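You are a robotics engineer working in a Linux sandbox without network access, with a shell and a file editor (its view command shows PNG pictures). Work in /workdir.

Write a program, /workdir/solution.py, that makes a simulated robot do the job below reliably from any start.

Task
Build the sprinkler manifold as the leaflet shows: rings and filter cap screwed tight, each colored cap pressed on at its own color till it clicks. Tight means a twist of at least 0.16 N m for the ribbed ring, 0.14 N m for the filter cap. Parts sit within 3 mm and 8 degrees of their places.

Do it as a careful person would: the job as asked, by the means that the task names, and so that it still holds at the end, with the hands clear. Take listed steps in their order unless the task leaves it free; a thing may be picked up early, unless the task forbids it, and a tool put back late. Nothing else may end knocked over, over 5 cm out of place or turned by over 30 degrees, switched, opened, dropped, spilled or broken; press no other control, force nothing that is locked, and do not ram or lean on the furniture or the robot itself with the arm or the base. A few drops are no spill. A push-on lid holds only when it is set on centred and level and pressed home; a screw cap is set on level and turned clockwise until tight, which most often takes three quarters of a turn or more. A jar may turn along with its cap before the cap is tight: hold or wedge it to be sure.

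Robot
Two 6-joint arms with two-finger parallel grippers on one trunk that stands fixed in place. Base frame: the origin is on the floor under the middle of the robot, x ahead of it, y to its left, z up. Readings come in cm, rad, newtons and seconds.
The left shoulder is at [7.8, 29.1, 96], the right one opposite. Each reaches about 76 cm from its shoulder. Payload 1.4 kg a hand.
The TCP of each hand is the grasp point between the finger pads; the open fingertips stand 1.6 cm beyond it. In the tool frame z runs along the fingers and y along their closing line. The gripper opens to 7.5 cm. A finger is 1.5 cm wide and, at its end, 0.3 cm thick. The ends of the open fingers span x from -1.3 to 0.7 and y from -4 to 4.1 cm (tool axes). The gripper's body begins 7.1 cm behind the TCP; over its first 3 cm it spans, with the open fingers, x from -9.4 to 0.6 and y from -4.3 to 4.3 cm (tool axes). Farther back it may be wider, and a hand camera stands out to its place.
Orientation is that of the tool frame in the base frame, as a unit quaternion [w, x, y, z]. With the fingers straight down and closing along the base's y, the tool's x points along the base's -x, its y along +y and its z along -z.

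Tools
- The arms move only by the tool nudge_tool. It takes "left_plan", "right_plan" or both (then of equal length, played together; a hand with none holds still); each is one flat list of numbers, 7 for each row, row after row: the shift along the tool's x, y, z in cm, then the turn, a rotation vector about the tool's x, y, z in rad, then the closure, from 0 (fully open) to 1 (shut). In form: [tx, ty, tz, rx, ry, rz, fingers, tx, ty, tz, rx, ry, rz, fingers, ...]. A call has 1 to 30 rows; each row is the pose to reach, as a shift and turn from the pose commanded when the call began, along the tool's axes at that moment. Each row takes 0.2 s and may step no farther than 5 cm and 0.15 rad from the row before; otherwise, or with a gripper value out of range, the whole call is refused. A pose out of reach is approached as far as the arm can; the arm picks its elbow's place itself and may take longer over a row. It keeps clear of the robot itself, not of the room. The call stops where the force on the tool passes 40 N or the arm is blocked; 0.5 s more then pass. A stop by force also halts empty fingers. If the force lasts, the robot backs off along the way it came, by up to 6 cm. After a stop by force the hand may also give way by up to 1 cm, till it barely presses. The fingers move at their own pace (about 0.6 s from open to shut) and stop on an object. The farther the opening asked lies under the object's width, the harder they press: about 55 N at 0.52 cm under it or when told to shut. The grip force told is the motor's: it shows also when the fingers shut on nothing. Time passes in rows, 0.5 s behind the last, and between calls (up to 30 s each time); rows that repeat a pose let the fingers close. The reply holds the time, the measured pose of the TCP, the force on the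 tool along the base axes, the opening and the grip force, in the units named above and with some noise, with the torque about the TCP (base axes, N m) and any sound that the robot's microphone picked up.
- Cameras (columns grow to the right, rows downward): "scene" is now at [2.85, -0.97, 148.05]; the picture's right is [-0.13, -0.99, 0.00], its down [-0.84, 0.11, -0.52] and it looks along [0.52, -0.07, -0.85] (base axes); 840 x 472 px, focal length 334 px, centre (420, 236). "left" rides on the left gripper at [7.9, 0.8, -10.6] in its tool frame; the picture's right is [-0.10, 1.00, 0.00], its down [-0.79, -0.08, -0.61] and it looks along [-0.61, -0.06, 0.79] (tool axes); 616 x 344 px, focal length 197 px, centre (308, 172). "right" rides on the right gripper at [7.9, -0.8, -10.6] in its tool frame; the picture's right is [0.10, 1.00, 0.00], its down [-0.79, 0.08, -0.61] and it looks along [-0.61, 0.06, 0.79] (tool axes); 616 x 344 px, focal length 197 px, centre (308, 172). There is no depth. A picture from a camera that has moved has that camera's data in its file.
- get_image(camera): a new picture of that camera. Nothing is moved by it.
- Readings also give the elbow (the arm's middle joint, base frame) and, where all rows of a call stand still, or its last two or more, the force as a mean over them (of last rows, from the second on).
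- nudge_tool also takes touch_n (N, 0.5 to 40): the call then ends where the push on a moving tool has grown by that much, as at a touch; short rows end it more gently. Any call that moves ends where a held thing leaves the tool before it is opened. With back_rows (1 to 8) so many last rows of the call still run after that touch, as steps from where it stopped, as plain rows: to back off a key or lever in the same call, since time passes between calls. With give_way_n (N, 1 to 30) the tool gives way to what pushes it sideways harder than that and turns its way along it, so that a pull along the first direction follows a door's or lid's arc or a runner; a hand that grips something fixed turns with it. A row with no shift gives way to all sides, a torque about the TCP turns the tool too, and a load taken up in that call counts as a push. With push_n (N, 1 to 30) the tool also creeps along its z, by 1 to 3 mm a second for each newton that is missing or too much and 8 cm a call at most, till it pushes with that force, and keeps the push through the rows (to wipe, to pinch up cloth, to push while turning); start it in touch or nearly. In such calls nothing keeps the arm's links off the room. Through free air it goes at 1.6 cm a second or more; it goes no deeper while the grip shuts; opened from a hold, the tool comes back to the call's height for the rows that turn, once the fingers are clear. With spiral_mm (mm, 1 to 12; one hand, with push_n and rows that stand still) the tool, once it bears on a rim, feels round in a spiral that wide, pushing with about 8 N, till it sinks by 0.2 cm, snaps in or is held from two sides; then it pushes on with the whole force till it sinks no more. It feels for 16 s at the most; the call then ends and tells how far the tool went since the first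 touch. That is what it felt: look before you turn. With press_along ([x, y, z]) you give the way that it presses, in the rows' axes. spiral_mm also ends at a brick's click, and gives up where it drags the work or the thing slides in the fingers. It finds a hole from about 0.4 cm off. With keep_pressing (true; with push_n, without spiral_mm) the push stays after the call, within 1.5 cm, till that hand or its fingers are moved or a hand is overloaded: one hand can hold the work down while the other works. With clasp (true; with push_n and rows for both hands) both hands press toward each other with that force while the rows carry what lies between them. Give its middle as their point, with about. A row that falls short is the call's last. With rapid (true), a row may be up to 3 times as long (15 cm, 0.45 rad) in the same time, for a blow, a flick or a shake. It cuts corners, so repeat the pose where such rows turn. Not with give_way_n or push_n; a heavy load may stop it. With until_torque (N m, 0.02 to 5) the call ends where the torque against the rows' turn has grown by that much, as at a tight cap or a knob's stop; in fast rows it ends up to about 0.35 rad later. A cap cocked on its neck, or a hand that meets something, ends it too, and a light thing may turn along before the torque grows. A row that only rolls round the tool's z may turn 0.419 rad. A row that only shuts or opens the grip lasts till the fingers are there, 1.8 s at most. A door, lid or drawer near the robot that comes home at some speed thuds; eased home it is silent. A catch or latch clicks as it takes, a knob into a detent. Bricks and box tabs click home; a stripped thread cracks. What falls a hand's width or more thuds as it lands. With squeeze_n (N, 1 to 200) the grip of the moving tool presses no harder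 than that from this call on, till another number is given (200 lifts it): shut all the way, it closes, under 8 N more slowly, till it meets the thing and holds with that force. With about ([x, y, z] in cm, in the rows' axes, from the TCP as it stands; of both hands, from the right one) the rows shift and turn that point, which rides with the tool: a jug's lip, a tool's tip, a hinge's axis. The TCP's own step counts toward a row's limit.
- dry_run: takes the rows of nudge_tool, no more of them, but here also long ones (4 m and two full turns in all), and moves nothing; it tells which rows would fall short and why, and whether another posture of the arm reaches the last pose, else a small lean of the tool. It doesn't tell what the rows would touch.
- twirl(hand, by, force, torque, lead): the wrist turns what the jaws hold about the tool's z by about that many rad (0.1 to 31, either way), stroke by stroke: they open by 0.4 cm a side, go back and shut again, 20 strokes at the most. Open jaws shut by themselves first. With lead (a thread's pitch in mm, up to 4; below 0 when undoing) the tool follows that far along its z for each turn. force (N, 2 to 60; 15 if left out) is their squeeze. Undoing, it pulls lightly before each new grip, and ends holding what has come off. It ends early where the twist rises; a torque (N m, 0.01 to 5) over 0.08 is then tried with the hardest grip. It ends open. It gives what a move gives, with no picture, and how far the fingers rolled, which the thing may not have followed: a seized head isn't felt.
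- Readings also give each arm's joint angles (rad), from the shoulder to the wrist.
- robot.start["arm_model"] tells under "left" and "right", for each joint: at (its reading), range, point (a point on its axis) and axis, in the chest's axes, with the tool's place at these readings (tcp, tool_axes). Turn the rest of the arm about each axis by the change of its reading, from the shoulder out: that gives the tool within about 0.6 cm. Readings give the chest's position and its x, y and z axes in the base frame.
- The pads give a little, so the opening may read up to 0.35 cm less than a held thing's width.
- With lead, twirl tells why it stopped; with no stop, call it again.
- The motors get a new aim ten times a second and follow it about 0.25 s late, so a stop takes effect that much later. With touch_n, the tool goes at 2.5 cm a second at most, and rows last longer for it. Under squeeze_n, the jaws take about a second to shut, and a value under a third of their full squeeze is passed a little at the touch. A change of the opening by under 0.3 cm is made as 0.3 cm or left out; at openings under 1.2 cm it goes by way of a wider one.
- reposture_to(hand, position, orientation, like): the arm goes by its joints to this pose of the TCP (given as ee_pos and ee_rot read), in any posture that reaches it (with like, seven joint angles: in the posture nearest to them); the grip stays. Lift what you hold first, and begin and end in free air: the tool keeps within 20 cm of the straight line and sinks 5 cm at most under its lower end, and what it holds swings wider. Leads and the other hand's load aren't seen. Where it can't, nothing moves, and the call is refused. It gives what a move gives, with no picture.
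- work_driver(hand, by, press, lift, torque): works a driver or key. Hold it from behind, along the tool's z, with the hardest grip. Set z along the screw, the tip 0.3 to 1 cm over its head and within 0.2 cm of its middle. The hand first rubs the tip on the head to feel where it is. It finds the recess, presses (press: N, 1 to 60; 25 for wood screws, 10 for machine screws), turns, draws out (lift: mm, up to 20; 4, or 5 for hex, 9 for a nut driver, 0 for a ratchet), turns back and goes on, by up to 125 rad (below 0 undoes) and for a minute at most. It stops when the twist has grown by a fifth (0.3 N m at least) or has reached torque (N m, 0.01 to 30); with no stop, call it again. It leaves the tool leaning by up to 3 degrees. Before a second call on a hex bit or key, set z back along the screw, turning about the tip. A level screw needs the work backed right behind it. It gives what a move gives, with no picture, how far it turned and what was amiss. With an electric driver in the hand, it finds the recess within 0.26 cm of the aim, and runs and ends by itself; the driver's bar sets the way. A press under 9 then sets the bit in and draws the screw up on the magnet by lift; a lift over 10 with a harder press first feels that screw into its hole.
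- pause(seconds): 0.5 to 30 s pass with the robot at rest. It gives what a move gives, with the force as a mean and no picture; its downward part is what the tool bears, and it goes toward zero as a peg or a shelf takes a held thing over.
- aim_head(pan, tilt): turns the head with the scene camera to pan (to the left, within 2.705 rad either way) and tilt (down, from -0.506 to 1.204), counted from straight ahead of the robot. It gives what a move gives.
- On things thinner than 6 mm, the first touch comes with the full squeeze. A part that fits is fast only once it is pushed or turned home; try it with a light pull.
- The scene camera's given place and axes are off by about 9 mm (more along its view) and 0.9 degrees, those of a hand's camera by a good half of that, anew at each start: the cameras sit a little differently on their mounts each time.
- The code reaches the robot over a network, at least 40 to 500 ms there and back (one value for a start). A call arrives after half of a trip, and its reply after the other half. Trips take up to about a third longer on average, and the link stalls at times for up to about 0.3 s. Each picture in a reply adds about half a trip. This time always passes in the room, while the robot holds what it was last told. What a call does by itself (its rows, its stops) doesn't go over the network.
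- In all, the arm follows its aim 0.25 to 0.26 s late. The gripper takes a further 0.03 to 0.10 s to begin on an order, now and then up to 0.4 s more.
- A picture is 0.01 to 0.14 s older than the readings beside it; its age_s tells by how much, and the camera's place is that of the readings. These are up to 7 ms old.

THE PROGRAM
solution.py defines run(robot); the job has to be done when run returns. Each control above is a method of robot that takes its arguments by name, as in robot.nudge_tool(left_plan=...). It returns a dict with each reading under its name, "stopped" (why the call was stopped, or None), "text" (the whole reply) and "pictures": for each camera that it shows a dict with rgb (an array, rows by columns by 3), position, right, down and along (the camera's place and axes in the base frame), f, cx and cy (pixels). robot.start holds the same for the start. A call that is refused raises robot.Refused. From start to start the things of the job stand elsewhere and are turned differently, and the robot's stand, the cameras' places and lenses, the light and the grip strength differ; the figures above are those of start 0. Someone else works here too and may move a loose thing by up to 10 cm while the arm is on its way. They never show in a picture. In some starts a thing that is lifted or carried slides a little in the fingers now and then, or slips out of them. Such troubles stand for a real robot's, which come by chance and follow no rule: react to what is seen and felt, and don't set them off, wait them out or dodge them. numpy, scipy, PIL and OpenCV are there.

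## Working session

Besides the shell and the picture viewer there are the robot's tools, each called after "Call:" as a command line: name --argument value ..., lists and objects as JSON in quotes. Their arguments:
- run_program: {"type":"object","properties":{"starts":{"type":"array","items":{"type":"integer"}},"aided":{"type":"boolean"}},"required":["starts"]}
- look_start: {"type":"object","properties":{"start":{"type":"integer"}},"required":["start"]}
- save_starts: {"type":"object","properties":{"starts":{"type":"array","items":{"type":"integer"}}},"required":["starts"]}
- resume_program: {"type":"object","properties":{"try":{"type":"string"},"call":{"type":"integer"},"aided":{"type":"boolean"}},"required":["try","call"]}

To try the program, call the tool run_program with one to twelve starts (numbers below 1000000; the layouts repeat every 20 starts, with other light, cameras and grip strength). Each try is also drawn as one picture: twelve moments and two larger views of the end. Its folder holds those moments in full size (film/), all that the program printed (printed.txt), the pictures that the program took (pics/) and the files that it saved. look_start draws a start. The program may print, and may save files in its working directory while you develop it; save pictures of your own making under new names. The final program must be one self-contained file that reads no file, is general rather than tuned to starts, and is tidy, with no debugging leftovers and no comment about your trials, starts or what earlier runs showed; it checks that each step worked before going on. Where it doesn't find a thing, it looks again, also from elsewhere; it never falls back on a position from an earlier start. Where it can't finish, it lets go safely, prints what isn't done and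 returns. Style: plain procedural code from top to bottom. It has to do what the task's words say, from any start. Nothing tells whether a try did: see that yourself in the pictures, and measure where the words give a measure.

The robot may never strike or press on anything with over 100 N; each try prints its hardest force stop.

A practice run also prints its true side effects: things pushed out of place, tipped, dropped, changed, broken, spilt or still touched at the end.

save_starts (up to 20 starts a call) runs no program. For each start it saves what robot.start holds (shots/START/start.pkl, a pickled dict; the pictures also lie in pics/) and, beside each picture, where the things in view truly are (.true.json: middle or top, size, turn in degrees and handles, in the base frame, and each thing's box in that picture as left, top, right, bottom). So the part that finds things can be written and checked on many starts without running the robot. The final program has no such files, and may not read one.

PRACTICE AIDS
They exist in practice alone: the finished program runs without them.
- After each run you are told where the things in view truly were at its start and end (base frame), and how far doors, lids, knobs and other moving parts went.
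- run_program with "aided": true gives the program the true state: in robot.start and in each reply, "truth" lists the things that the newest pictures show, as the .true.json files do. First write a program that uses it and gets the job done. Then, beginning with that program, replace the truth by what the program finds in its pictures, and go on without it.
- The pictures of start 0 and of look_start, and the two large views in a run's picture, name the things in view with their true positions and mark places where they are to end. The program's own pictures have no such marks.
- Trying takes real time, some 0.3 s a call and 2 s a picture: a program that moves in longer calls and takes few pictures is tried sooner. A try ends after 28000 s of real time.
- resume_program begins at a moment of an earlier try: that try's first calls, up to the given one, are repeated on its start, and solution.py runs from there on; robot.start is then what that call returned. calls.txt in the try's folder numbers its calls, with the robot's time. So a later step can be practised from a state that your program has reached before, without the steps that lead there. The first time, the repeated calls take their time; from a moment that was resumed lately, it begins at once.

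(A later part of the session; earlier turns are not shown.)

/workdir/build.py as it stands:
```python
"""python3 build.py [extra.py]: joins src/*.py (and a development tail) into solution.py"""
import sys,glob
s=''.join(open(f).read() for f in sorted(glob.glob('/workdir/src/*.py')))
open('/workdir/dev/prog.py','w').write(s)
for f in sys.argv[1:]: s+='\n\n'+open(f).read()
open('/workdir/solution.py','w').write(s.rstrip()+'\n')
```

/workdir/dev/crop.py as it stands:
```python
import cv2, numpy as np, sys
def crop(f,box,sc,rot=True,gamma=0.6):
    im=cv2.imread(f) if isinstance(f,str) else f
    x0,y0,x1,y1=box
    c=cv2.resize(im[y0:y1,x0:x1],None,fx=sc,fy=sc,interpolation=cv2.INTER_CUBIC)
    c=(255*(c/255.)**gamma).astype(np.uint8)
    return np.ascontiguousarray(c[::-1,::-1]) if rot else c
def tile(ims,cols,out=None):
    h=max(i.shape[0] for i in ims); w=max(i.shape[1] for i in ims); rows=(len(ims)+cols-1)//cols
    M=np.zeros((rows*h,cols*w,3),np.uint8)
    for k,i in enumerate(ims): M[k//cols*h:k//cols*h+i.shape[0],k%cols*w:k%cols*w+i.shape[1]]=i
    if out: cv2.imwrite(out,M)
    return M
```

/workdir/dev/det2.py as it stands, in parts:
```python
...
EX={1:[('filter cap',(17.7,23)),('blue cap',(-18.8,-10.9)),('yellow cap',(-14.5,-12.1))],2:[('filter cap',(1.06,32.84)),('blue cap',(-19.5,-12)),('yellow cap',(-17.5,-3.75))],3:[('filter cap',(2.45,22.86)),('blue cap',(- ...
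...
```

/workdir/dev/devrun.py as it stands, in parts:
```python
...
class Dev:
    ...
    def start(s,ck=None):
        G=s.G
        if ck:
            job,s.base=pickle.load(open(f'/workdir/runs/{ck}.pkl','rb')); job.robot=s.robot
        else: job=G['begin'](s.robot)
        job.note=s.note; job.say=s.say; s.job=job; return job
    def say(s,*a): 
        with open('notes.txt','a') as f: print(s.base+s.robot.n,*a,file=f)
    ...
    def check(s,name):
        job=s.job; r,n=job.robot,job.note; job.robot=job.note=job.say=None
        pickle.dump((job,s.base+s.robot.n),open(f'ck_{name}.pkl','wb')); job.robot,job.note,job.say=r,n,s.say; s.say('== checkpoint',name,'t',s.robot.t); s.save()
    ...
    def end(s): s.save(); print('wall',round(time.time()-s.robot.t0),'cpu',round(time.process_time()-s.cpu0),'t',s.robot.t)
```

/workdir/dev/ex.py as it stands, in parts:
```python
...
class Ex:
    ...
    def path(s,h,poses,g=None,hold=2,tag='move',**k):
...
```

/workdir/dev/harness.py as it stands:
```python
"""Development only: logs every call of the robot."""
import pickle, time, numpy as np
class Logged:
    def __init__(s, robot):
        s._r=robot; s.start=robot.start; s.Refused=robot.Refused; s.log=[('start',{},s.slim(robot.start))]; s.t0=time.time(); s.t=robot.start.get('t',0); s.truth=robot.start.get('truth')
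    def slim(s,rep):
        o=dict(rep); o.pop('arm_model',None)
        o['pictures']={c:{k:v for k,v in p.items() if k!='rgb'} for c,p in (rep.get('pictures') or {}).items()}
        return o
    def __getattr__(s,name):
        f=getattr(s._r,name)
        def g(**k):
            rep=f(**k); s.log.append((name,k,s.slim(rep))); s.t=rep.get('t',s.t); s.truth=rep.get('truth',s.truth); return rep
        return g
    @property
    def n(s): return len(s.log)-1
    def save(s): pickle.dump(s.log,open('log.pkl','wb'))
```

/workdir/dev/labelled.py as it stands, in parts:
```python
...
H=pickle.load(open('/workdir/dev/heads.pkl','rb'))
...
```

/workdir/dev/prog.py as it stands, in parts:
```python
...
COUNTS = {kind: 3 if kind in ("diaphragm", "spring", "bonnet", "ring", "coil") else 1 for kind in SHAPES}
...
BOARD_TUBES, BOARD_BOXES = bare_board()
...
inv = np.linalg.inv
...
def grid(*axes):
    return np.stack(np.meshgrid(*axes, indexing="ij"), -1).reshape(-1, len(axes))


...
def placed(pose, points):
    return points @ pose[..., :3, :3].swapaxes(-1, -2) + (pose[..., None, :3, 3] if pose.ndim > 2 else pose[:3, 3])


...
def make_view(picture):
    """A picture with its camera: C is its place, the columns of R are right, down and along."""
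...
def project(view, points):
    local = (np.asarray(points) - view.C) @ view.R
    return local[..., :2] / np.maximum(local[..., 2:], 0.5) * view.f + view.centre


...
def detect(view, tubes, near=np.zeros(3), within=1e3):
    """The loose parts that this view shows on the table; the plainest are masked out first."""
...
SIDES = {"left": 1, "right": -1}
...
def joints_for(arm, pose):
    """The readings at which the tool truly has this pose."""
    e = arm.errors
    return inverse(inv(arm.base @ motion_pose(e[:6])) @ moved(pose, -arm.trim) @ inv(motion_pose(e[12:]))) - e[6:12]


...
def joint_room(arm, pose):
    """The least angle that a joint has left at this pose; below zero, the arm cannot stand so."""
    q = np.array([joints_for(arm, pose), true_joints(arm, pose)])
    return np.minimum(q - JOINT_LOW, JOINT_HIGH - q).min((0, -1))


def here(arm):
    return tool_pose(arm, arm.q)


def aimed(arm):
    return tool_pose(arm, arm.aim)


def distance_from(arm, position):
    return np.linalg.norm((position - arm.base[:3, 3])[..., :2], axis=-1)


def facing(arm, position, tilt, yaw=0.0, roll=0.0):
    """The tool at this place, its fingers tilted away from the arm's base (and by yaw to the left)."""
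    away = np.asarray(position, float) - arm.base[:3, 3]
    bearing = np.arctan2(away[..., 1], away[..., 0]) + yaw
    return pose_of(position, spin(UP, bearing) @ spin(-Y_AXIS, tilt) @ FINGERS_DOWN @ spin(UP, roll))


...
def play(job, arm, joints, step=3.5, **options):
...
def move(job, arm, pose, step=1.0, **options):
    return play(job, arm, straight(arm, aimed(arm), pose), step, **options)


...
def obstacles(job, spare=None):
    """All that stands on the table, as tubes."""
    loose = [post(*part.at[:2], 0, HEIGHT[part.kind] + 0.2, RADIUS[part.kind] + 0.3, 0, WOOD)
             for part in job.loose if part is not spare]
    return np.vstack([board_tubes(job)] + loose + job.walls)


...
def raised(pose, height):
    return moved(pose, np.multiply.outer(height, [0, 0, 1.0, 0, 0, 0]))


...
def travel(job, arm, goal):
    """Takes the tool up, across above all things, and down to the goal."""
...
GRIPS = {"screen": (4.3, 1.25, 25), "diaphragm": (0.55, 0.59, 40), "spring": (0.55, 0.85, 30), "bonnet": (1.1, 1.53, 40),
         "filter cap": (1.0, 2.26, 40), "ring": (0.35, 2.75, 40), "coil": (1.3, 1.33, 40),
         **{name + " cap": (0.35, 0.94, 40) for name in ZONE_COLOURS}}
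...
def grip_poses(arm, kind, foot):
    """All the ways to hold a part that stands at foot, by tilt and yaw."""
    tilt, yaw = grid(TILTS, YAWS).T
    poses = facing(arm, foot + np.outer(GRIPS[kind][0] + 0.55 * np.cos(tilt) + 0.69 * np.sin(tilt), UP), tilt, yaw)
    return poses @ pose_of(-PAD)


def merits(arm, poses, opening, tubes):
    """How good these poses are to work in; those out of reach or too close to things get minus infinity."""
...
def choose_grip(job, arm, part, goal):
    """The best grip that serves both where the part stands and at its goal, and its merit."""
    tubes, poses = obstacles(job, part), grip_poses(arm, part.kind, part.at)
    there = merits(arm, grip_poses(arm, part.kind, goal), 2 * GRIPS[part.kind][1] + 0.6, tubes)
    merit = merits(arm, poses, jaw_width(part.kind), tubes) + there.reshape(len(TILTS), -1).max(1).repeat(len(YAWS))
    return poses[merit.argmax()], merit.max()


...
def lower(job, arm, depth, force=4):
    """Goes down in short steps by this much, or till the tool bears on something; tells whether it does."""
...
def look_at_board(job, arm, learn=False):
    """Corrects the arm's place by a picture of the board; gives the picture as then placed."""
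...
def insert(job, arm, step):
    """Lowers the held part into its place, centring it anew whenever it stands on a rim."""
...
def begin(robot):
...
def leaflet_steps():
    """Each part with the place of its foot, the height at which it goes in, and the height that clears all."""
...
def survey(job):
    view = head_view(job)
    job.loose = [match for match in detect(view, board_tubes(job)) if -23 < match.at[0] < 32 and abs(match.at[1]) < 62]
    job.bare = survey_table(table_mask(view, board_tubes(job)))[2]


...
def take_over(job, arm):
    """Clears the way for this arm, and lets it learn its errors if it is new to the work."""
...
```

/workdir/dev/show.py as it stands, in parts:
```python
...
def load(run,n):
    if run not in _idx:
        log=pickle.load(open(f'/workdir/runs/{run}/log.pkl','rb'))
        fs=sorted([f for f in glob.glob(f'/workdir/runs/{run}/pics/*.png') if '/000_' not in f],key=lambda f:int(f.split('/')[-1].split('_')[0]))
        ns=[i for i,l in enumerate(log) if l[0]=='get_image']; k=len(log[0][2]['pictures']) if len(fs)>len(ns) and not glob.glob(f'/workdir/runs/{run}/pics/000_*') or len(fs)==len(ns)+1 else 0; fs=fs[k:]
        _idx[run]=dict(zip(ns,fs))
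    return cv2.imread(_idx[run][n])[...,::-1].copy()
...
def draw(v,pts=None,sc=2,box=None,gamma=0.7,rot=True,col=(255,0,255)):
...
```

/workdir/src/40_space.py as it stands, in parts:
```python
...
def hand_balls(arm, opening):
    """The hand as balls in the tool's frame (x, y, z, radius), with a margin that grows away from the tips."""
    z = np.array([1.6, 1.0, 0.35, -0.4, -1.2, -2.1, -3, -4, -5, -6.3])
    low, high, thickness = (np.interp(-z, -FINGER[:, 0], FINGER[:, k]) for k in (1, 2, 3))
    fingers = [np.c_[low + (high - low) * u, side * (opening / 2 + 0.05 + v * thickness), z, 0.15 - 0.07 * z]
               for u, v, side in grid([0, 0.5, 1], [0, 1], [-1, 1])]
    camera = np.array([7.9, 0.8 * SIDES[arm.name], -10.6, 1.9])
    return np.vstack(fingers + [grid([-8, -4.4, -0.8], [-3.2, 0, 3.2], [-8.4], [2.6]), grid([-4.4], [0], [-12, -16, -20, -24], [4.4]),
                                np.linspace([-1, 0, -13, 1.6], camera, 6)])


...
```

View /workdir/runs/019_start1/film.png

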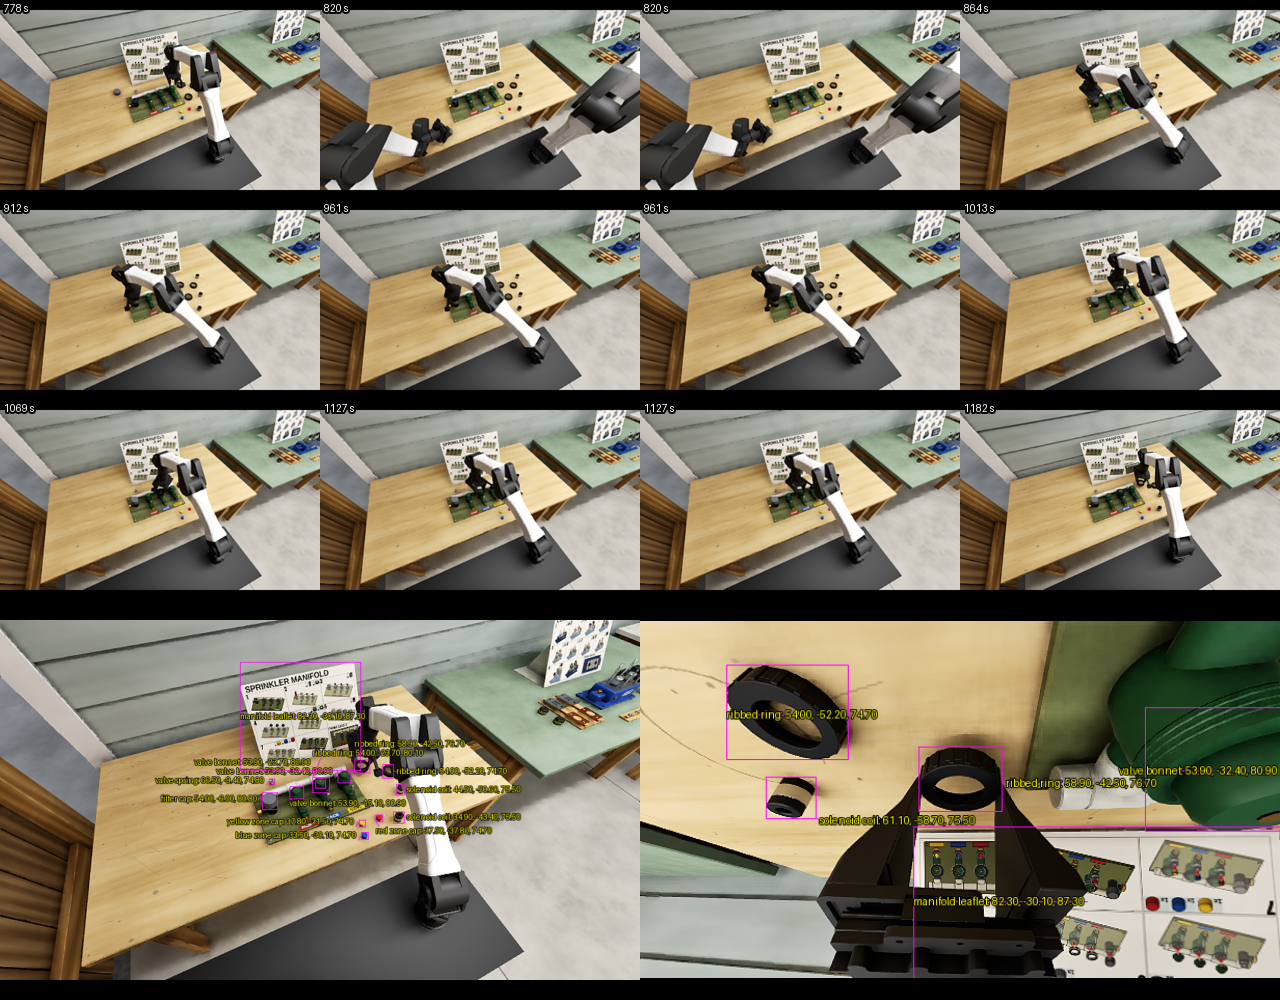

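```bash
cd /workdir/dev; cat show.py; cat det3.py; python3 - <<'E'
from labelled import *
print(H[0].keys()); print(H[0]['parts'][:3]); 
import glob; print(glob.glob('/workdir/shots/0/*'))
E
```

```text
import sys; sys.path.insert(0,'/workdir/dev')
from prog import *
from crop import tile
import pickle,json,glob
np.set_printoptions(precision=2,suppress=True,linewidth=200)
_idx={}
def load(run,n):
    if run not in _idx:
        log=pickle.load(open(f'/workdir/runs/{run}/log.pkl','rb'))
        fs=sorted([f for f in glob.glob(f'/workdir/runs/{run}/pics/*.png') if '/000_' not in f],key=lambda f:int(f.split('/')[-1].split('_')[0]))
        ns=[i for i,l in enumerate(log) if l[0]=='get_image']; k=len(log[0][2]['pictures']) if len(fs)>len(ns) and not glob.glob(f'/workdir/runs/{run}/pics/000_*') or len(fs)==len(ns)+1 else 0; fs=fs[k:]
        _idx[run]=dict(zip(ns,fs))
    return cv2.imread(_idx[run][n])[...,::-1].copy()
def vw(rgb,cam,f):
    h,w=rgb.shape[:2]
    return SimpleNamespace(rgb=rgb.astype(np.float32),f=f,centre=np.array([w/2,h/2]),C=cam[:3,3],R=cam[:3,:3],hidden=np.zeros((h,w),np.uint8))
def draw(v,pts=None,sc=2,box=None,gamma=0.7,rot=True,col=(255,0,255)):
    h,w=v.rgb.shape[:2]; x0,y0,x1,y1=box or (0,0,w,h)
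    im=cv2.warpAffine(v.rgb,np.array([[sc,0,-sc*x0+(sc-1)/2],[0,sc,-sc*y0+(sc-1)/2.]]),(int((x1-x0)*sc),int((y1-y0)*sc)),flags=cv2.INTER_CUBIC)
    im=np.ascontiguousarray((255*(np.clip(im,0,255)/255)**gamma).astype(np.uint8)[...,::-1])
    for P,c in (pts if isinstance(pts,list) else [(pts,col)]):
        if P is None or len(P)==0: continue
        for u in (project(v,P)-[x0,y0])*sc-0.5:
            if np.abs(u).max()<5000: cv2.circle(im,tuple(int(round(a*4)) for a in u),4,c,-1,cv2.LINE_AA,2)
    return np.ascontiguousarray(im[::-1,::-1]) if rot else im
def edges(v,tubes,boxes=BOARD_BOXES,gap=4): return clear_edges(v,*outline(v,tubes,boxes,gap),tubes,boxes)[0]
from det2 import *
def ev(d):
    v=d['view']; t=time.time(); D=detect(v,BOARD_TUBES); t=time.time()-t; L=d['parts']+[(k,np.r_[p,0],1) for k,p in EX.get(d['s'],[])]; vm=table_mask(v,BOARD_TUBES)
    miss=[(k,p[:2].round().tolist()) for k,p,b in L if not any(m.kind==k and np.linalg.norm(m.at-p)<1.5 for m in D) and ((p-v.C)@v.R[:,2])>5 and in_sight(vm,project(v,rim(p+UP,UP,RADIUS[k]))).all() and np.linalg.norm(p-v.C)<3.3*v.C[2]]
    fp=[(m.kind,m.at[:2].round().tolist(),round(float(m.share),2),round(float(m.alone),2),round(float(m.strength),2)) for m in D if not any(m.kind==k and np.linalg.norm(m.at-p)<1.5 for k,p,b in L) and m.at[1]<60 and not(m.kind=='ring' and m.share>.7)]
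    if miss or fp or t>2.5: print(d['s'],d['n'],len(D),round(t,1),'miss',miss,'fp',fp)
for d in list(parked())+list(hands(4)): ev(d)
dict_keys(['s', 'view', 'off', 'parts'])
[('diaphragm', array([-4.17, 35.58,  0.  ]), True), ('spring', array([-17.27,  26.88,   0.  ]), True), ('bonnet', array([-16.67,  13.88,   0.  ]), True)]
['/workdir/shots/0/start.pkl', '/workdir/shots/0/pics']
```

```bash
cd /workdir/dev; cat > feas.py <<'E'
from labelled import *
import sys
class R: pass
def jobfor(s):
    r=R(); r.start=pickle.load(open(f'/workdir/shots/{s}/start.pkl','rb')); job=begin(r)
    job.loose=[SimpleNamespace(kind=k,at=p) for k,p,b in H[s]['parts']]
    return job
if __name__=='__main__':
  for s in range(20):
    job=jobfor(s); o=[]
    for part in job.loose:
        m={n:choose_grip(job,a,part,part.at) for n,a in job.arms.items()}
        n=max(m,key=lambda n:m[n][1]); g,me=m[n]
        d=min(distance_from(a,part.at) for a in job.arms.values())
        if me<0.9: o.append(f"{part.kind}{part.at[:2].round().astype(int).tolist()} {n[0]} d{d:.1f} m{me:.1f} t{np.arccos(-g[2,2]):.2f}")
    ease=[[round(float(merits(a,grip_poses(a,st.kind,st.at),2*GRIPS[st.kind][1]+.6,obstacles(job)).max()),1) for a in job.arms.values()] for st in [leaflet_steps()[k] for k in (0,1,2,3)]]
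    print(s,len(job.loose),inv(job.room)[:2,3].round(),ease,o)
E
python3 feas.py
```

```text
0 16 [ 53. -13.] [[1.2, 1.2], [1.1, 1.3], [1.0, 1.4], [-inf, 1.4]] ['bonnet[25, 39] l d71.8 m-inf t0.00', 'bonnet[25, 28] l d73.3 m-inf t0.00']
1 16 [ 51. -20.] [[1.2, 1.3], [1.1, 1.4], [0.6, 1.4], [-inf, 1.4]] []
2 16 [58. -8.] [[1.2, 1.1], [1.1, 1.2], [1.0, 1.3], [-inf, 1.3]] ['coil[18, -38] l d71.6 m-inf t0.00']
3 16 [ 47. -19.] [[1.3, 1.4], [1.2, 1.4], [1.0, 1.4], [-inf, 1.5]] ['diaphragm[27, 28] l d70.6 m-inf t0.00']
4 16 [ 53. -29.] [[1.1, 1.4], [0.5, 1.4], [-inf, 1.4], [-inf, 1.4]] []
5 16 [ 53. -13.] [[1.2, 1.2], [1.2, 1.3], [1.0, 1.4], [-inf, 1.4]] ['bonnet[24, 30] l d72.4 m-inf t0.00']
6 16 [ 46. -15.] [[1.3, 1.4], [1.2, 1.5], [1.1, 1.5], [0.6, 1.5]] []
7 16 [ 52. -17.] [[1.2, 1.3], [1.1, 1.4], [0.8, 1.4], [-inf, 1.4]] []
8 16 [ 47. -19.] [[1.3, 1.4], [1.2, 1.4], [1.0, 1.4], [-inf, 1.5]] []
9 16 [ 57. -18.] [[1.1, 1.2], [1.0, 1.3], [-inf, 1.3], [-inf, 1.3]] ['diaphragm[15, 8] r d68.3 m0.6 t0.85', 'coil[14, -39] r d71.1 m0.7 t0.95']
10 16 [52. -9.] [[1.3, 1.2], [1.2, 1.3], [1.1, 1.4], [0.8, 1.4]] ['spring[17, -1] l d65.8 m-inf t0.00']
11 16 [ 47. -25.] [[1.2, 1.4], [1.1, 1.5], [0.2, 1.5], [-inf, 1.5]] []
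12 16 [ 53. -29.] [[1.1, 1.4], [0.1, 1.4], [-inf, 1.4], [-inf, 1.4]] ['bonnet[20, 30] l d73.2 m-inf t0.00']
13 16 [ 51. -17.] [[1.2, 1.3], [1.1, 1.4], [1.0, 1.4], [-inf, 1.4]] []
14 16 [ 43. -10.] [[1.4, 1.3], [1.3, 1.4], [1.2, 1.5], [1.1, 1.5]] []
15 16 [ 40. -32.] [[1.2, 1.5], [1.0, 1.5], [-inf, 1.5], [-inf, 1.5]] []
16 16 [ 51. -25.] [[1.1, 1.4], [0.9, 1.4], [-inf, 1.4], [-inf, 1.4]] []
17 16 [ 53. -14.] [[1.2, 1.3], [1.1, 1.3], [1.0, 1.4], [-inf, 1.4]] ['bonnet[25, 27] l d73.7 m-inf t0.00']
18 16 [ 52. -20.] [[1.2, 1.3], [1.1, 1.4], [0.5, 1.4], [-inf, 1.4]] []
19 16 [ 53. -15.] [[1.2, 1.3], [1.1, 1.4], [0.9, 1.4], [-inf, 1.4]] []
```

```bash
cd /workdir; cat > exp/cam.py <<'E'
import sys; sys.path.insert(0,'/workdir/dev')
from devrun import Dev
def run(robot):
    dev=Dev(robot,globals()); job=dev.start()
    try:
        survey(job); dev.say([(p.kind,p.at[:2].round().tolist()) for p in job.loose]); dev.check('survey')
        arm=job.arms['left']; take_over(job,arm); dev.check('learned')
        for tilt in (1.25,1.05):
            spot=np.array([10.,27,0]); 
            travel(job,arm,raised(facing(arm,spot,tilt,-0.3),8)); look_at_board(job,arm)
            cam=(here(arm)@arm.mount)[2,3]; move(job,arm,raised(aimed(arm),-(cam-3.5)))
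            b=lower(job,arm,4.0,5); v=look_at_board(job,arm); dev.say('touch',tilt,b,'cam',v.C,'tcp',here(arm)[:3,3],'F',arm.force,'M',arm.moment, np.arccos(-here(arm)[2,2]))
            move(job,arm,raised(aimed(arm),5))
        for k,(tilt,yaw,roll) in enumerate(((1.2,-0.9,1.2),(1.2,-0.9,-1.2),(1.6,-1.0,1.0),(1.6,-1.0,-1.0),(2.2,-0.6,1.5),(2.2,-0.6,-1.5))):
            p=facing(arm,placed(job.room,np.array([34.,-4,122])),tilt,yaw*0,roll)
            dev.say(joint_room(arm,p)); play(job,arm,np.linspace(arm.aim,joints_for(arm,p),20))
            r=job.robot.get_image(camera='scene'); dev.say(k,here(arm))
            pickle.dump((here(arm),job.head,r['pictures']['scene']),open(f'side{k}.pkl','wb'))
    finally: dev.end()
import pickle
E
python3 build.py exp/cam.py; cd dev; python3 - <<'E'
from feas import *
job=jobfor(10); print([(p.kind,p.at[:2].round().tolist()) for p in job.loose]); arm=job.arms['left']
for tilt in (1.25,1.05):
  p=raised(facing(arm,np.array([10.,27,0]),tilt,-0.3),4); print(joint_room(arm,p),(p@arm.mount)[:3,3])
for k,(tilt,yaw,roll) in enumerate(((1.2,-0.9,1.2),(1.2,-0.9,-1.2),(1.6,-1.0,1.0),(1.6,-1.0,-1.0),(2.2,-0.6,1.5),(2.2,-0.6,-1.5))):
    p=facing(arm,placed(job.room,np.array([34.,-4,122])),tilt,0,roll); print(joint_room(arm,p),joints_for(arm,p))
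E
```

```text
[('diaphragm', [-17.0, 12.0]), ('spring', [-12.0, -5.0]), ('bonnet', [-11.0, 41.0]), ('coil', [3.0, -44.0]), ('diaphragm', [-18.0, 20.0]), ('spring', [-19.0, -8.0]), ('bonnet', [-7.0, 26.0]), ('coil', [14.0, -38.0]), ('diaphragm', [7.0, 35.0]), ('spring', [17.0, -1.0]), ('bonnet', [24.0, 25.0]), ('coil', [-18.0, -23.0]), ('screen', [13.0, 26.0]), ('ring', [-8.0, -31.0]), ('red cap', [-15.0, -18.0]), ('ring', [2.0, -25.0])]
0.5462619183783235 [-0.59 33.96 -0.15]
0.937121102721572 [-1.09 34.25  2.45]
0.8009644985664053 [-1.02 -0.1   1.51  0.54 -0.13  1.15]
0.8009644985664053 [-0.74 -0.1   1.51  0.54  0.13 -1.15]
0.9111924702779228 [-1.02 -0.26  1.99 -0.18 -0.13  1.  ]
0.9111924702779228 [-0.75 -0.26  1.99 -0.18  0.13 -1.  ]
-0.024192853969620787 [-1.03  0.07  2.34 -1.47 -0.12  1.58]
-0.024192853969620787 [-0.74  0.07  2.34 -1.47  0.12 -1.58]
```

```bash
cd /workdir; sed -i 's/np.array(\[10.,27,0\])/np.array([12.,54,0])/; s/facing(arm,spot,tilt,-0.3)/facing(arm,spot,tilt,0)/; s/((1.2,-0.9,1.2),(1.2,-0.9,-1.2),(1.6,-1.0,1.0),(1.6,-1.0,-1.0),(2.2,-0.6,1.5),(2.2,-0.6,-1.5))/((1.5,0,1.5),(1.5,0,1.85),(1.5,0,-1.2),(1.5,0,-1.85))/; s/\[34.,-4,122\]/[32.,-12,126]/' exp/cam.py; python3 build.py exp/cam.py
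```

```text
(no output)
```

Call:
run_program --starts '[10]' --aided true

```text
start 10: the program ran to its end; ended at 99 s after 54 calls; force stops 0; side effects: none; picture: runs/020_start10/film.png
truly, at the start (base frame, cm): valve diaphragm middle [35.5, 2.2, 74.8], turned 0.0 degrees; valve spring middle [40.2, -14.3, 74.8], turned -99.0 degrees; valve bonnet middle [41.7, 31.4, 75.3], turned 122.0 degrees; solenoid coil middle [55.9, -53.1, 75.5], turned -63.0 degrees; valve diaphragm middle [34.1, 10.8, 74.8], turned 90.0 degrees; valve spring middle [33.0, -17.4, 74.8], turned 52.0 degrees; valve bonnet middle [45.0, 17.1, 75.3], turned 88.0 degrees; solenoid coil middle [66.2, -47.0, 75.5], turned -14.0 degrees; valve diaphragm middle [59.2, 26.1, 74.8], turned -23.0 degrees; valve spring middle [69.1, -10.6, 74.8], turned -128.0 degrees; valve bonnet middle [76.1, 16.0, 75.3], turned -11.0 degrees; solenoid coil middle [34.7, -32.1, 75.5], turned 16.0 degrees; filter screen middle [65.2, 16.5, 76.8], turned -89.0 degrees; ribbed ring middle [44.1, -39.9, 74.7], turned 113.0 degrees; red zone cap middle [37.4, -26.9, 74.7], turned 30.0 degrees; ribbed ring middle [54.4, -34.6, 74.7], turned -135.0 degrees
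truly, at the end (base frame, cm): valve diaphragm middle [35.5, 2.2, 74.8], turned 0.0 degrees; valve spring middle [40.2, -14.3, 74.8], turned -99.0 degrees; valve bonnet middle [41.7, 31.4, 75.3], turned 122.0 degrees; solenoid coil middle [55.9, -53.1, 75.5], turned -63.0 degrees; valve diaphragm middle [34.1, 10.8, 74.8], turned 90.0 degrees; valve spring middle [33.0, -17.4, 74.8], turned 52.0 degrees; valve bonnet middle [45.0, 17.1, 75.3], turned 88.0 degrees; solenoid coil middle [66.2, -47.0, 75.5], turned -14.0 degrees; valve bonnet middle [76.1, 16.0, 75.3], turned -11.0 degrees; solenoid coil middle [34.7, -32.1, 75.5], turned 16.0 degrees; filter screen middle [65.2, 16.5, 76.8], turned -89.0 degrees; ribbed ring middle [44.1, -39.9, 74.7], turned 113.0 degrees; red zone cap middle [37.4, -26.9, 74.7], turned 30.0 degrees; ribbed ring middle [54.4, -34.6, 74.7], turned -135.0 degrees; blue zone cap middle [43.8, -32.8, 74.7], turned -80.0 degrees; ribbed ring middle [66.2, -33.3, 74.7], turned 152.0 degrees
wall 61 cpu 3 t 98.2
```

```bash
cd /workdir/dev; cat ../runs/020_start10/notes.txt | head -8; python3 - <<'E'
from show import *
job,_=pickle.load(open('/workdir/runs/020_start10/ck_learned.pkl','rb')); arm=job.arms['left']
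ims=[]
for k in range(4):
    T,head,pic=pickle.load(open(f'/workdir/runs/020_start10/side{k}.pkl','rb'))
    v=make_view(pic); v.C,v.R=head[:3,3],head[:3,:3]
    g=grid(np.arange(-10,15,2.),[0.8],np.arange(-20,3,2.)); c=project(v,placed(T,np.array([3,0,-8.]))).astype(int)
    ims.append(draw(v,[(placed(T,g),(0,255,0)),(placed(T,np.array([arm.mount[:3,3],[0,0,0]])),(0,0,255))],2.2,(c[0]-145,c[1]-110,c[0]+145,c[1]+110),gamma=.45,rot=False))
tile(ims,2,'/workdir/pics/m1.png')
E
```

```text
3 [('red cap', [-15.0, -18.0]), ('filter cap', [9.0, 51.0]), ('blue cap', [-8.0, -24.0]), ('yellow cap', [-14.0, -9.0]), ('bonnet', [-11.0, 41.0]), ('diaphragm', [7.0, 35.0]), ('coil', [14.0, -38.0]), ('coil', [4.0, -44.0]), ('bonnet', [24.0, 25.0]), ('ring', [14.0, -24.0]), ('bonnet', [-8.0, 26.0]), ('screen', [13.0, 26.0]), ('ring', [2.0, -25.0]), ('coil', [-18.0, -23.0]), ('ring', [-8.0, -31.0]), ('diaphragm', [-17.0, 12.0]), ('diaphragm', [-18.0, 20.0]), ('spring', [17.0, -1.0]), ('spring', [-19.0, -8.0]), ('spring', [-12.0, -5.0])]
3 == checkpoint survey t 8.4
15 == checkpoint learned t 32.4
28 touch 1.25 True cam [-0.17 51.57  1.91] tcp [12.02 54.    5.74] F [-5.62 -1.36  6.59] M [-0.28  0.97 -0.05] 1.249338567453612
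44 touch 1.05 True cam [-0.58 51.43  1.36] tcp [12.1  54.01  2.7 ] F [-2.22 -0.26  5.75] M [-0.19  0.82 -0.04] 1.052656871075196
45 0.4590073528348979
47 0 [[  0.85   0.1    0.51 -20.12]
 [  0.52  -0.02  -0.85  -2.85]
```

View /workdir/pics/m1.png

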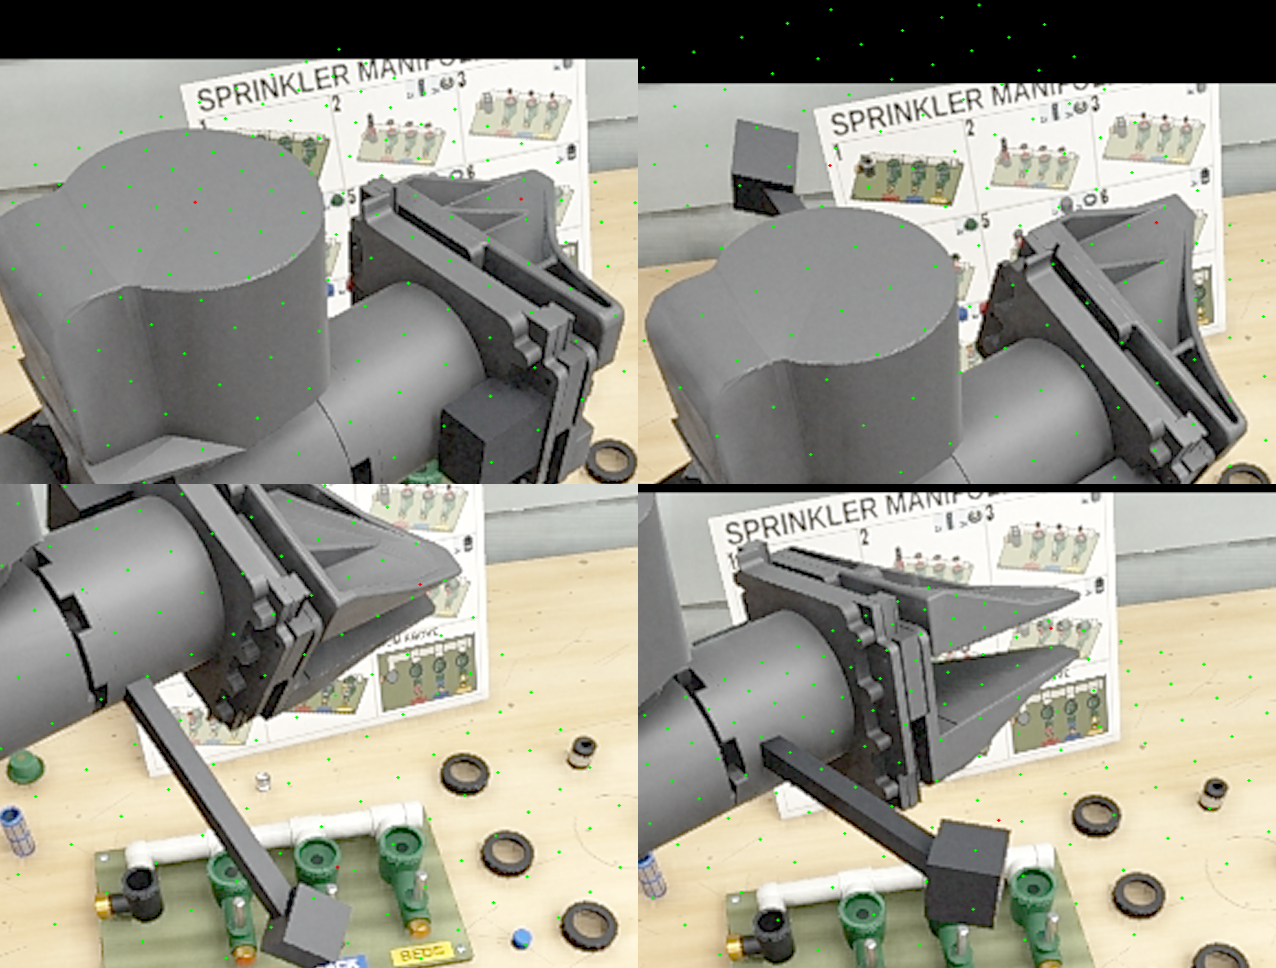

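```bash
cd /workdir; python3 - <<'E'
p='src/40_space.py'; s=open(p).read()
s=s.replace('''    camera = np.array([7.9, 0.8 * SIDES[arm.name], -10.6, 1.9])
    return np.vstack(fingers + [grid([-8, -4.4, -0.8], [-3.2, 0, 3.2], [-8.4], [2.6]), grid([-4.4], [0], [-12, -16, -20, -24], [4.4]),
                                np.linspace([-1, 0, -13, 1.6], camera, 6)])
''','''    camera = np.c_[placed(arm.mount, grid([-0.6, 0.6], [-0.6, 0.6], [-0.9, -2.1])), np.full(8, 0.95)]
    return np.vstack(fingers + [grid([-8, -4.4, -0.8], [-3.2, 0, 3.2], [-8.4], [2.2]), camera, [-4.4, 0, -12, 4.0],
                                grid([-4.4], [0], [-17, -21, -25], [5.5]), np.linspace([-1.6, 0, -13.8, 1.1], camera.mean(0), 8)])
''')
open(p,'w').write(s)
E
python3 build.py; cd dev; grep -n "EX" det2.py | head -3; python3 - <<'E'
from feas import *
from det2 import EX
A={}
for s in range(20):
    L=[(k,p) for k,p,b in H[s]['parts']]
    for m in detect(H[s]['view'],BOARD_TUBES):
        if m.kind in ('ring','filter cap','red cap','blue cap','yellow cap') and m.share>.6 and -23<m.at[0]<32 and abs(m.at[1])<62 and all(np.linalg.norm(m.at-p)>3 for k,p in L) and sum(k==m.kind for k,p in L)<COUNTS[m.kind]: L.append((m.kind,m.at))
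    A[s]=L; print(s,len(L),end='; ')
pickle.dump(A,open('layouts.pkl','wb'))
E
sed -i "s/job.loose=\[SimpleNamespace(kind=k,at=p) for k,p,b in H\[s\]\['parts'\]\]/job.loose=[SimpleNamespace(kind=k,at=p) for k,p in pickle.load(open('\/workdir\/dev\/layouts.pkl','rb'))[s]]/" feas.py; python3 feas.py | cut -d' ' -f1,2,12- | grep "'"
```

```text
3:EX={1:[('filter cap',(17.7,23)),('blue cap',(-18.8,-10.9)),('yellow cap',(-14.5,-12.1))],2:[('filter cap',(1.06,32.84)),('blue cap',(-19.5,-12)),('yellow cap',(-17.5,-3.75))],3:[('filter cap',(2.45,22.86)),('blue cap',(-13.25,-16.25)),('yellow cap',(-19,-9.5))],4:[('filter cap',(10.71,35.73)),('blue cap',(-18.5,-21.25)),('yellow cap',(-16.06,-5.68))]}
12:            for kind,spot,b in d['parts']+[(k,np.r_[p,0],1) for k,p in EX.get(d['s'],[])]:
0 19; 1 19; 2 20; 3 19; 4 19; 5 19; 6 20; 7 19; 8 20; 9 20; 10 19; 11 18; 12 18; 13 20; 14 20; 15 19; 16 19; 17 18; 18 20; 19 18; 0 19 [-inf, 1.4]] ['bonnet[25, 39] l d71.8 m-inf t0.00', 'bonnet[25, 28] l d73.3 m-inf t0.00']
2 20 1.3]] ['coil[18, -38] r d71.6 m-0.8 t1.00']
3 19 [-inf, 1.5]] ['diaphragm[27, 28] l d70.6 m0.7 t0.95']
5 19 [-inf, 1.4]] ['bonnet[24, 30] l d72.4 m-inf t0.00']
9 20 [-inf, 1.3]] ['coil[14, -39] r d71.1 m0.7 t0.95']
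12 18 [-inf, 1.4]] ['bonnet[20, 30] l d73.2 m-inf t0.00']
17 18 [-inf, 1.4]] ['bonnet[25, 27] l d73.7 m-inf t0.00']
```

```bash
cd /workdir/runs; for d in 007_start* 011_start* 003_start*; do echo $d $(ls -l --time-style=full-iso $d/pics | sort -k6,7 | sed -n '2p;$p' | awk '{print substr($7,1,8)}') $(stat -c %y $d/log.pkl | cut -c12-19) $(tail -1 $d/printed.txt | cut -c1-60); done; du -sh /workdir/runs; df -h /workdir | tail -1; cat 019_start1/calls.txt | sed -n '490,520p' | cut -c1-150
```

```text
007_start1 00:00:00 00:00:00 00:49:59 wall 94.53639435768127 144.4
007_start2 00:00:00 00:00:00 00:49:49 wall 83.62251114845276 127.2
007_start3 00:00:00 00:00:00 00:49:45 wall 80.28839349746704 117.8
007_start4 00:00:00 00:00:00 00:49:46 wall 82.61309218406677 124.1
011_start1 00:00:00 00:00:00 01:24:09 wall 97.92328119277954 177.0
011_start2 00:00:00 00:00:00 01:23:42 wall 71.24793195724487 119.2
003_start0 00:00:00 00:00:00 00:27:08 wall 102.28631663322449
003_start1 00:00:00 00:00:00 00:27:19 wall 113.60262489318848
003_start2 00:00:00 00:00:00 00:27:12 wall 105.73577046394348
398M	/workdir/runs
/dev/vda        252G  2.0G   80G   3% /
490 879.2 s nudge_tool
491 882.4 s nudge_tool
492 882.7 s get_image
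493 886.4 s nudge_tool
494 889.4 s nudge_tool
495 895.3 s nudge_tool
496 897.6 s nudge_tool
497 902.9 s nudge_tool
498 906.3 s nudge_tool
499 912.5 s nudge_tool
500 914.3 s nudge_tool
501 919.6 s nudge_tool
502 923.2 s nudge_tool
503 929.0 s nudge_tool
504 930.9 s nudge_tool
505 936.1 s nudge_tool
506 939.1 s nudge_tool
507 944.4 s nudge_tool
508 946.3 s nudge_tool
509 951.5 s nudge_tool
510 955.3 s nudge_tool
511 961.1 s nudge_tool
512 963.0 s nudge_tool
513 968.2 s nudge_tool
514 971.5 s nudge_tool
515 976.6 s nudge_tool
516 978.3 s nudge_tool
517 980.1 s nudge_tool
518 982.2 s nudge_tool
519 982.6 s get_image
520 987.7 s nudge_tool
```

```bash
cd /workdir; cp -r src src_old2; python3 - <<'E'
import json
d=json.load(open('/workdir/shots/0/pics/'+[f for f in __import__('os').listdir('/workdir/shots/0/pics') if 'scene' in f and 'true' in f][0]))
print(type(d), d.keys() if isinstance(d,dict) else len(d))
T=d['things'] if isinstance(d,dict) else d
print(T[0]); print([t['name'] for t in T])
import pickle
log=pickle.load(open('/workdir/runs/019_start1/log.pkl','rb'))
for l in log[-3:]:
    T=l[2].get('truth'); 
    if T:
        T=T['things'] if isinstance(T,dict) else T
        print([t for t in T if 'leaflet' in t['name']])
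print(log[-1][2]['text'][:600])
log=pickle.load(open('/workdir/runs/018_start1/log.pkl','rb')) if __import__('os').path.exists('/workdir/runs/018_start1/log.pkl') else []
for l in log:
    if 'heard' in l[2].get('text',''): print(repr(l[2]['text'][-120:]))
print({l[2]['stopped'] for l in pickle.load(open('/workdir/runs/019_start1/log.pkl','rb')) if 'stopped' in l[2]})
E
```

```text
<class 'dict'> dict_keys(['time_s', 'things'])
{'name': 'valve diaphragm', 'centre': [48.3, 21.3, 74.8], 'size': [3.6, 3.6, 1.6], 'yaw': 151.0, 'tilt': 0, 'foot_top_z': [74.0, 75.6], 'box': [300, 239, 312, 251]}
['valve diaphragm', 'valve spring', 'valve bonnet', 'solenoid coil', 'valve diaphragm', 'valve spring', 'valve bonnet', 'solenoid coil', 'valve diaphragm', 'valve spring', 'valve bonnet', 'solenoid coil', 'filter screen', 'ribbed ring', 'red zone cap', 'ribbed ring']
[{'name': 'manifold leaflet', 'centre': [82.3, -30.1, 87.3], 'size': [42.0, 19.3, 26.5], 'yaw': -92.0, 'tilt': 0, 'foot_top_z': [74.0, 100.5]}]
[{'name': 'manifold leaflet', 'centre': [82.3, -30.1, 87.3], 'size': [42.0, 19.3, 26.5], 'yaw': -92.0, 'tilt': 0, 'foot_top_z': [74.0, 100.5]}]
[{'name': 'manifold leaflet', 'centre': [82.3, -30.1, 87.3], 'size': [42.0, 19.3, 26.5], 'yaw': -92.0, 'tilt': 0, 'foot_top_z': [74.0, 100.5]}]
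taken
'hest axes: [[1.0, 0.0, 0.0003], [0.0, 1.0, -0.0001], [-0.0003, 0.0001, 1.0]]\nhead pan, tilt: [-0.407, 0.956]\nheard: snap'
{None, 'stopped in row 9 (right hand): the torque grew by the amount asked; the commanded pose is now the measured one', 'stopped in row 17 (right hand): the torque grew by the amount asked; the commanded pose is now the measured one'}
```

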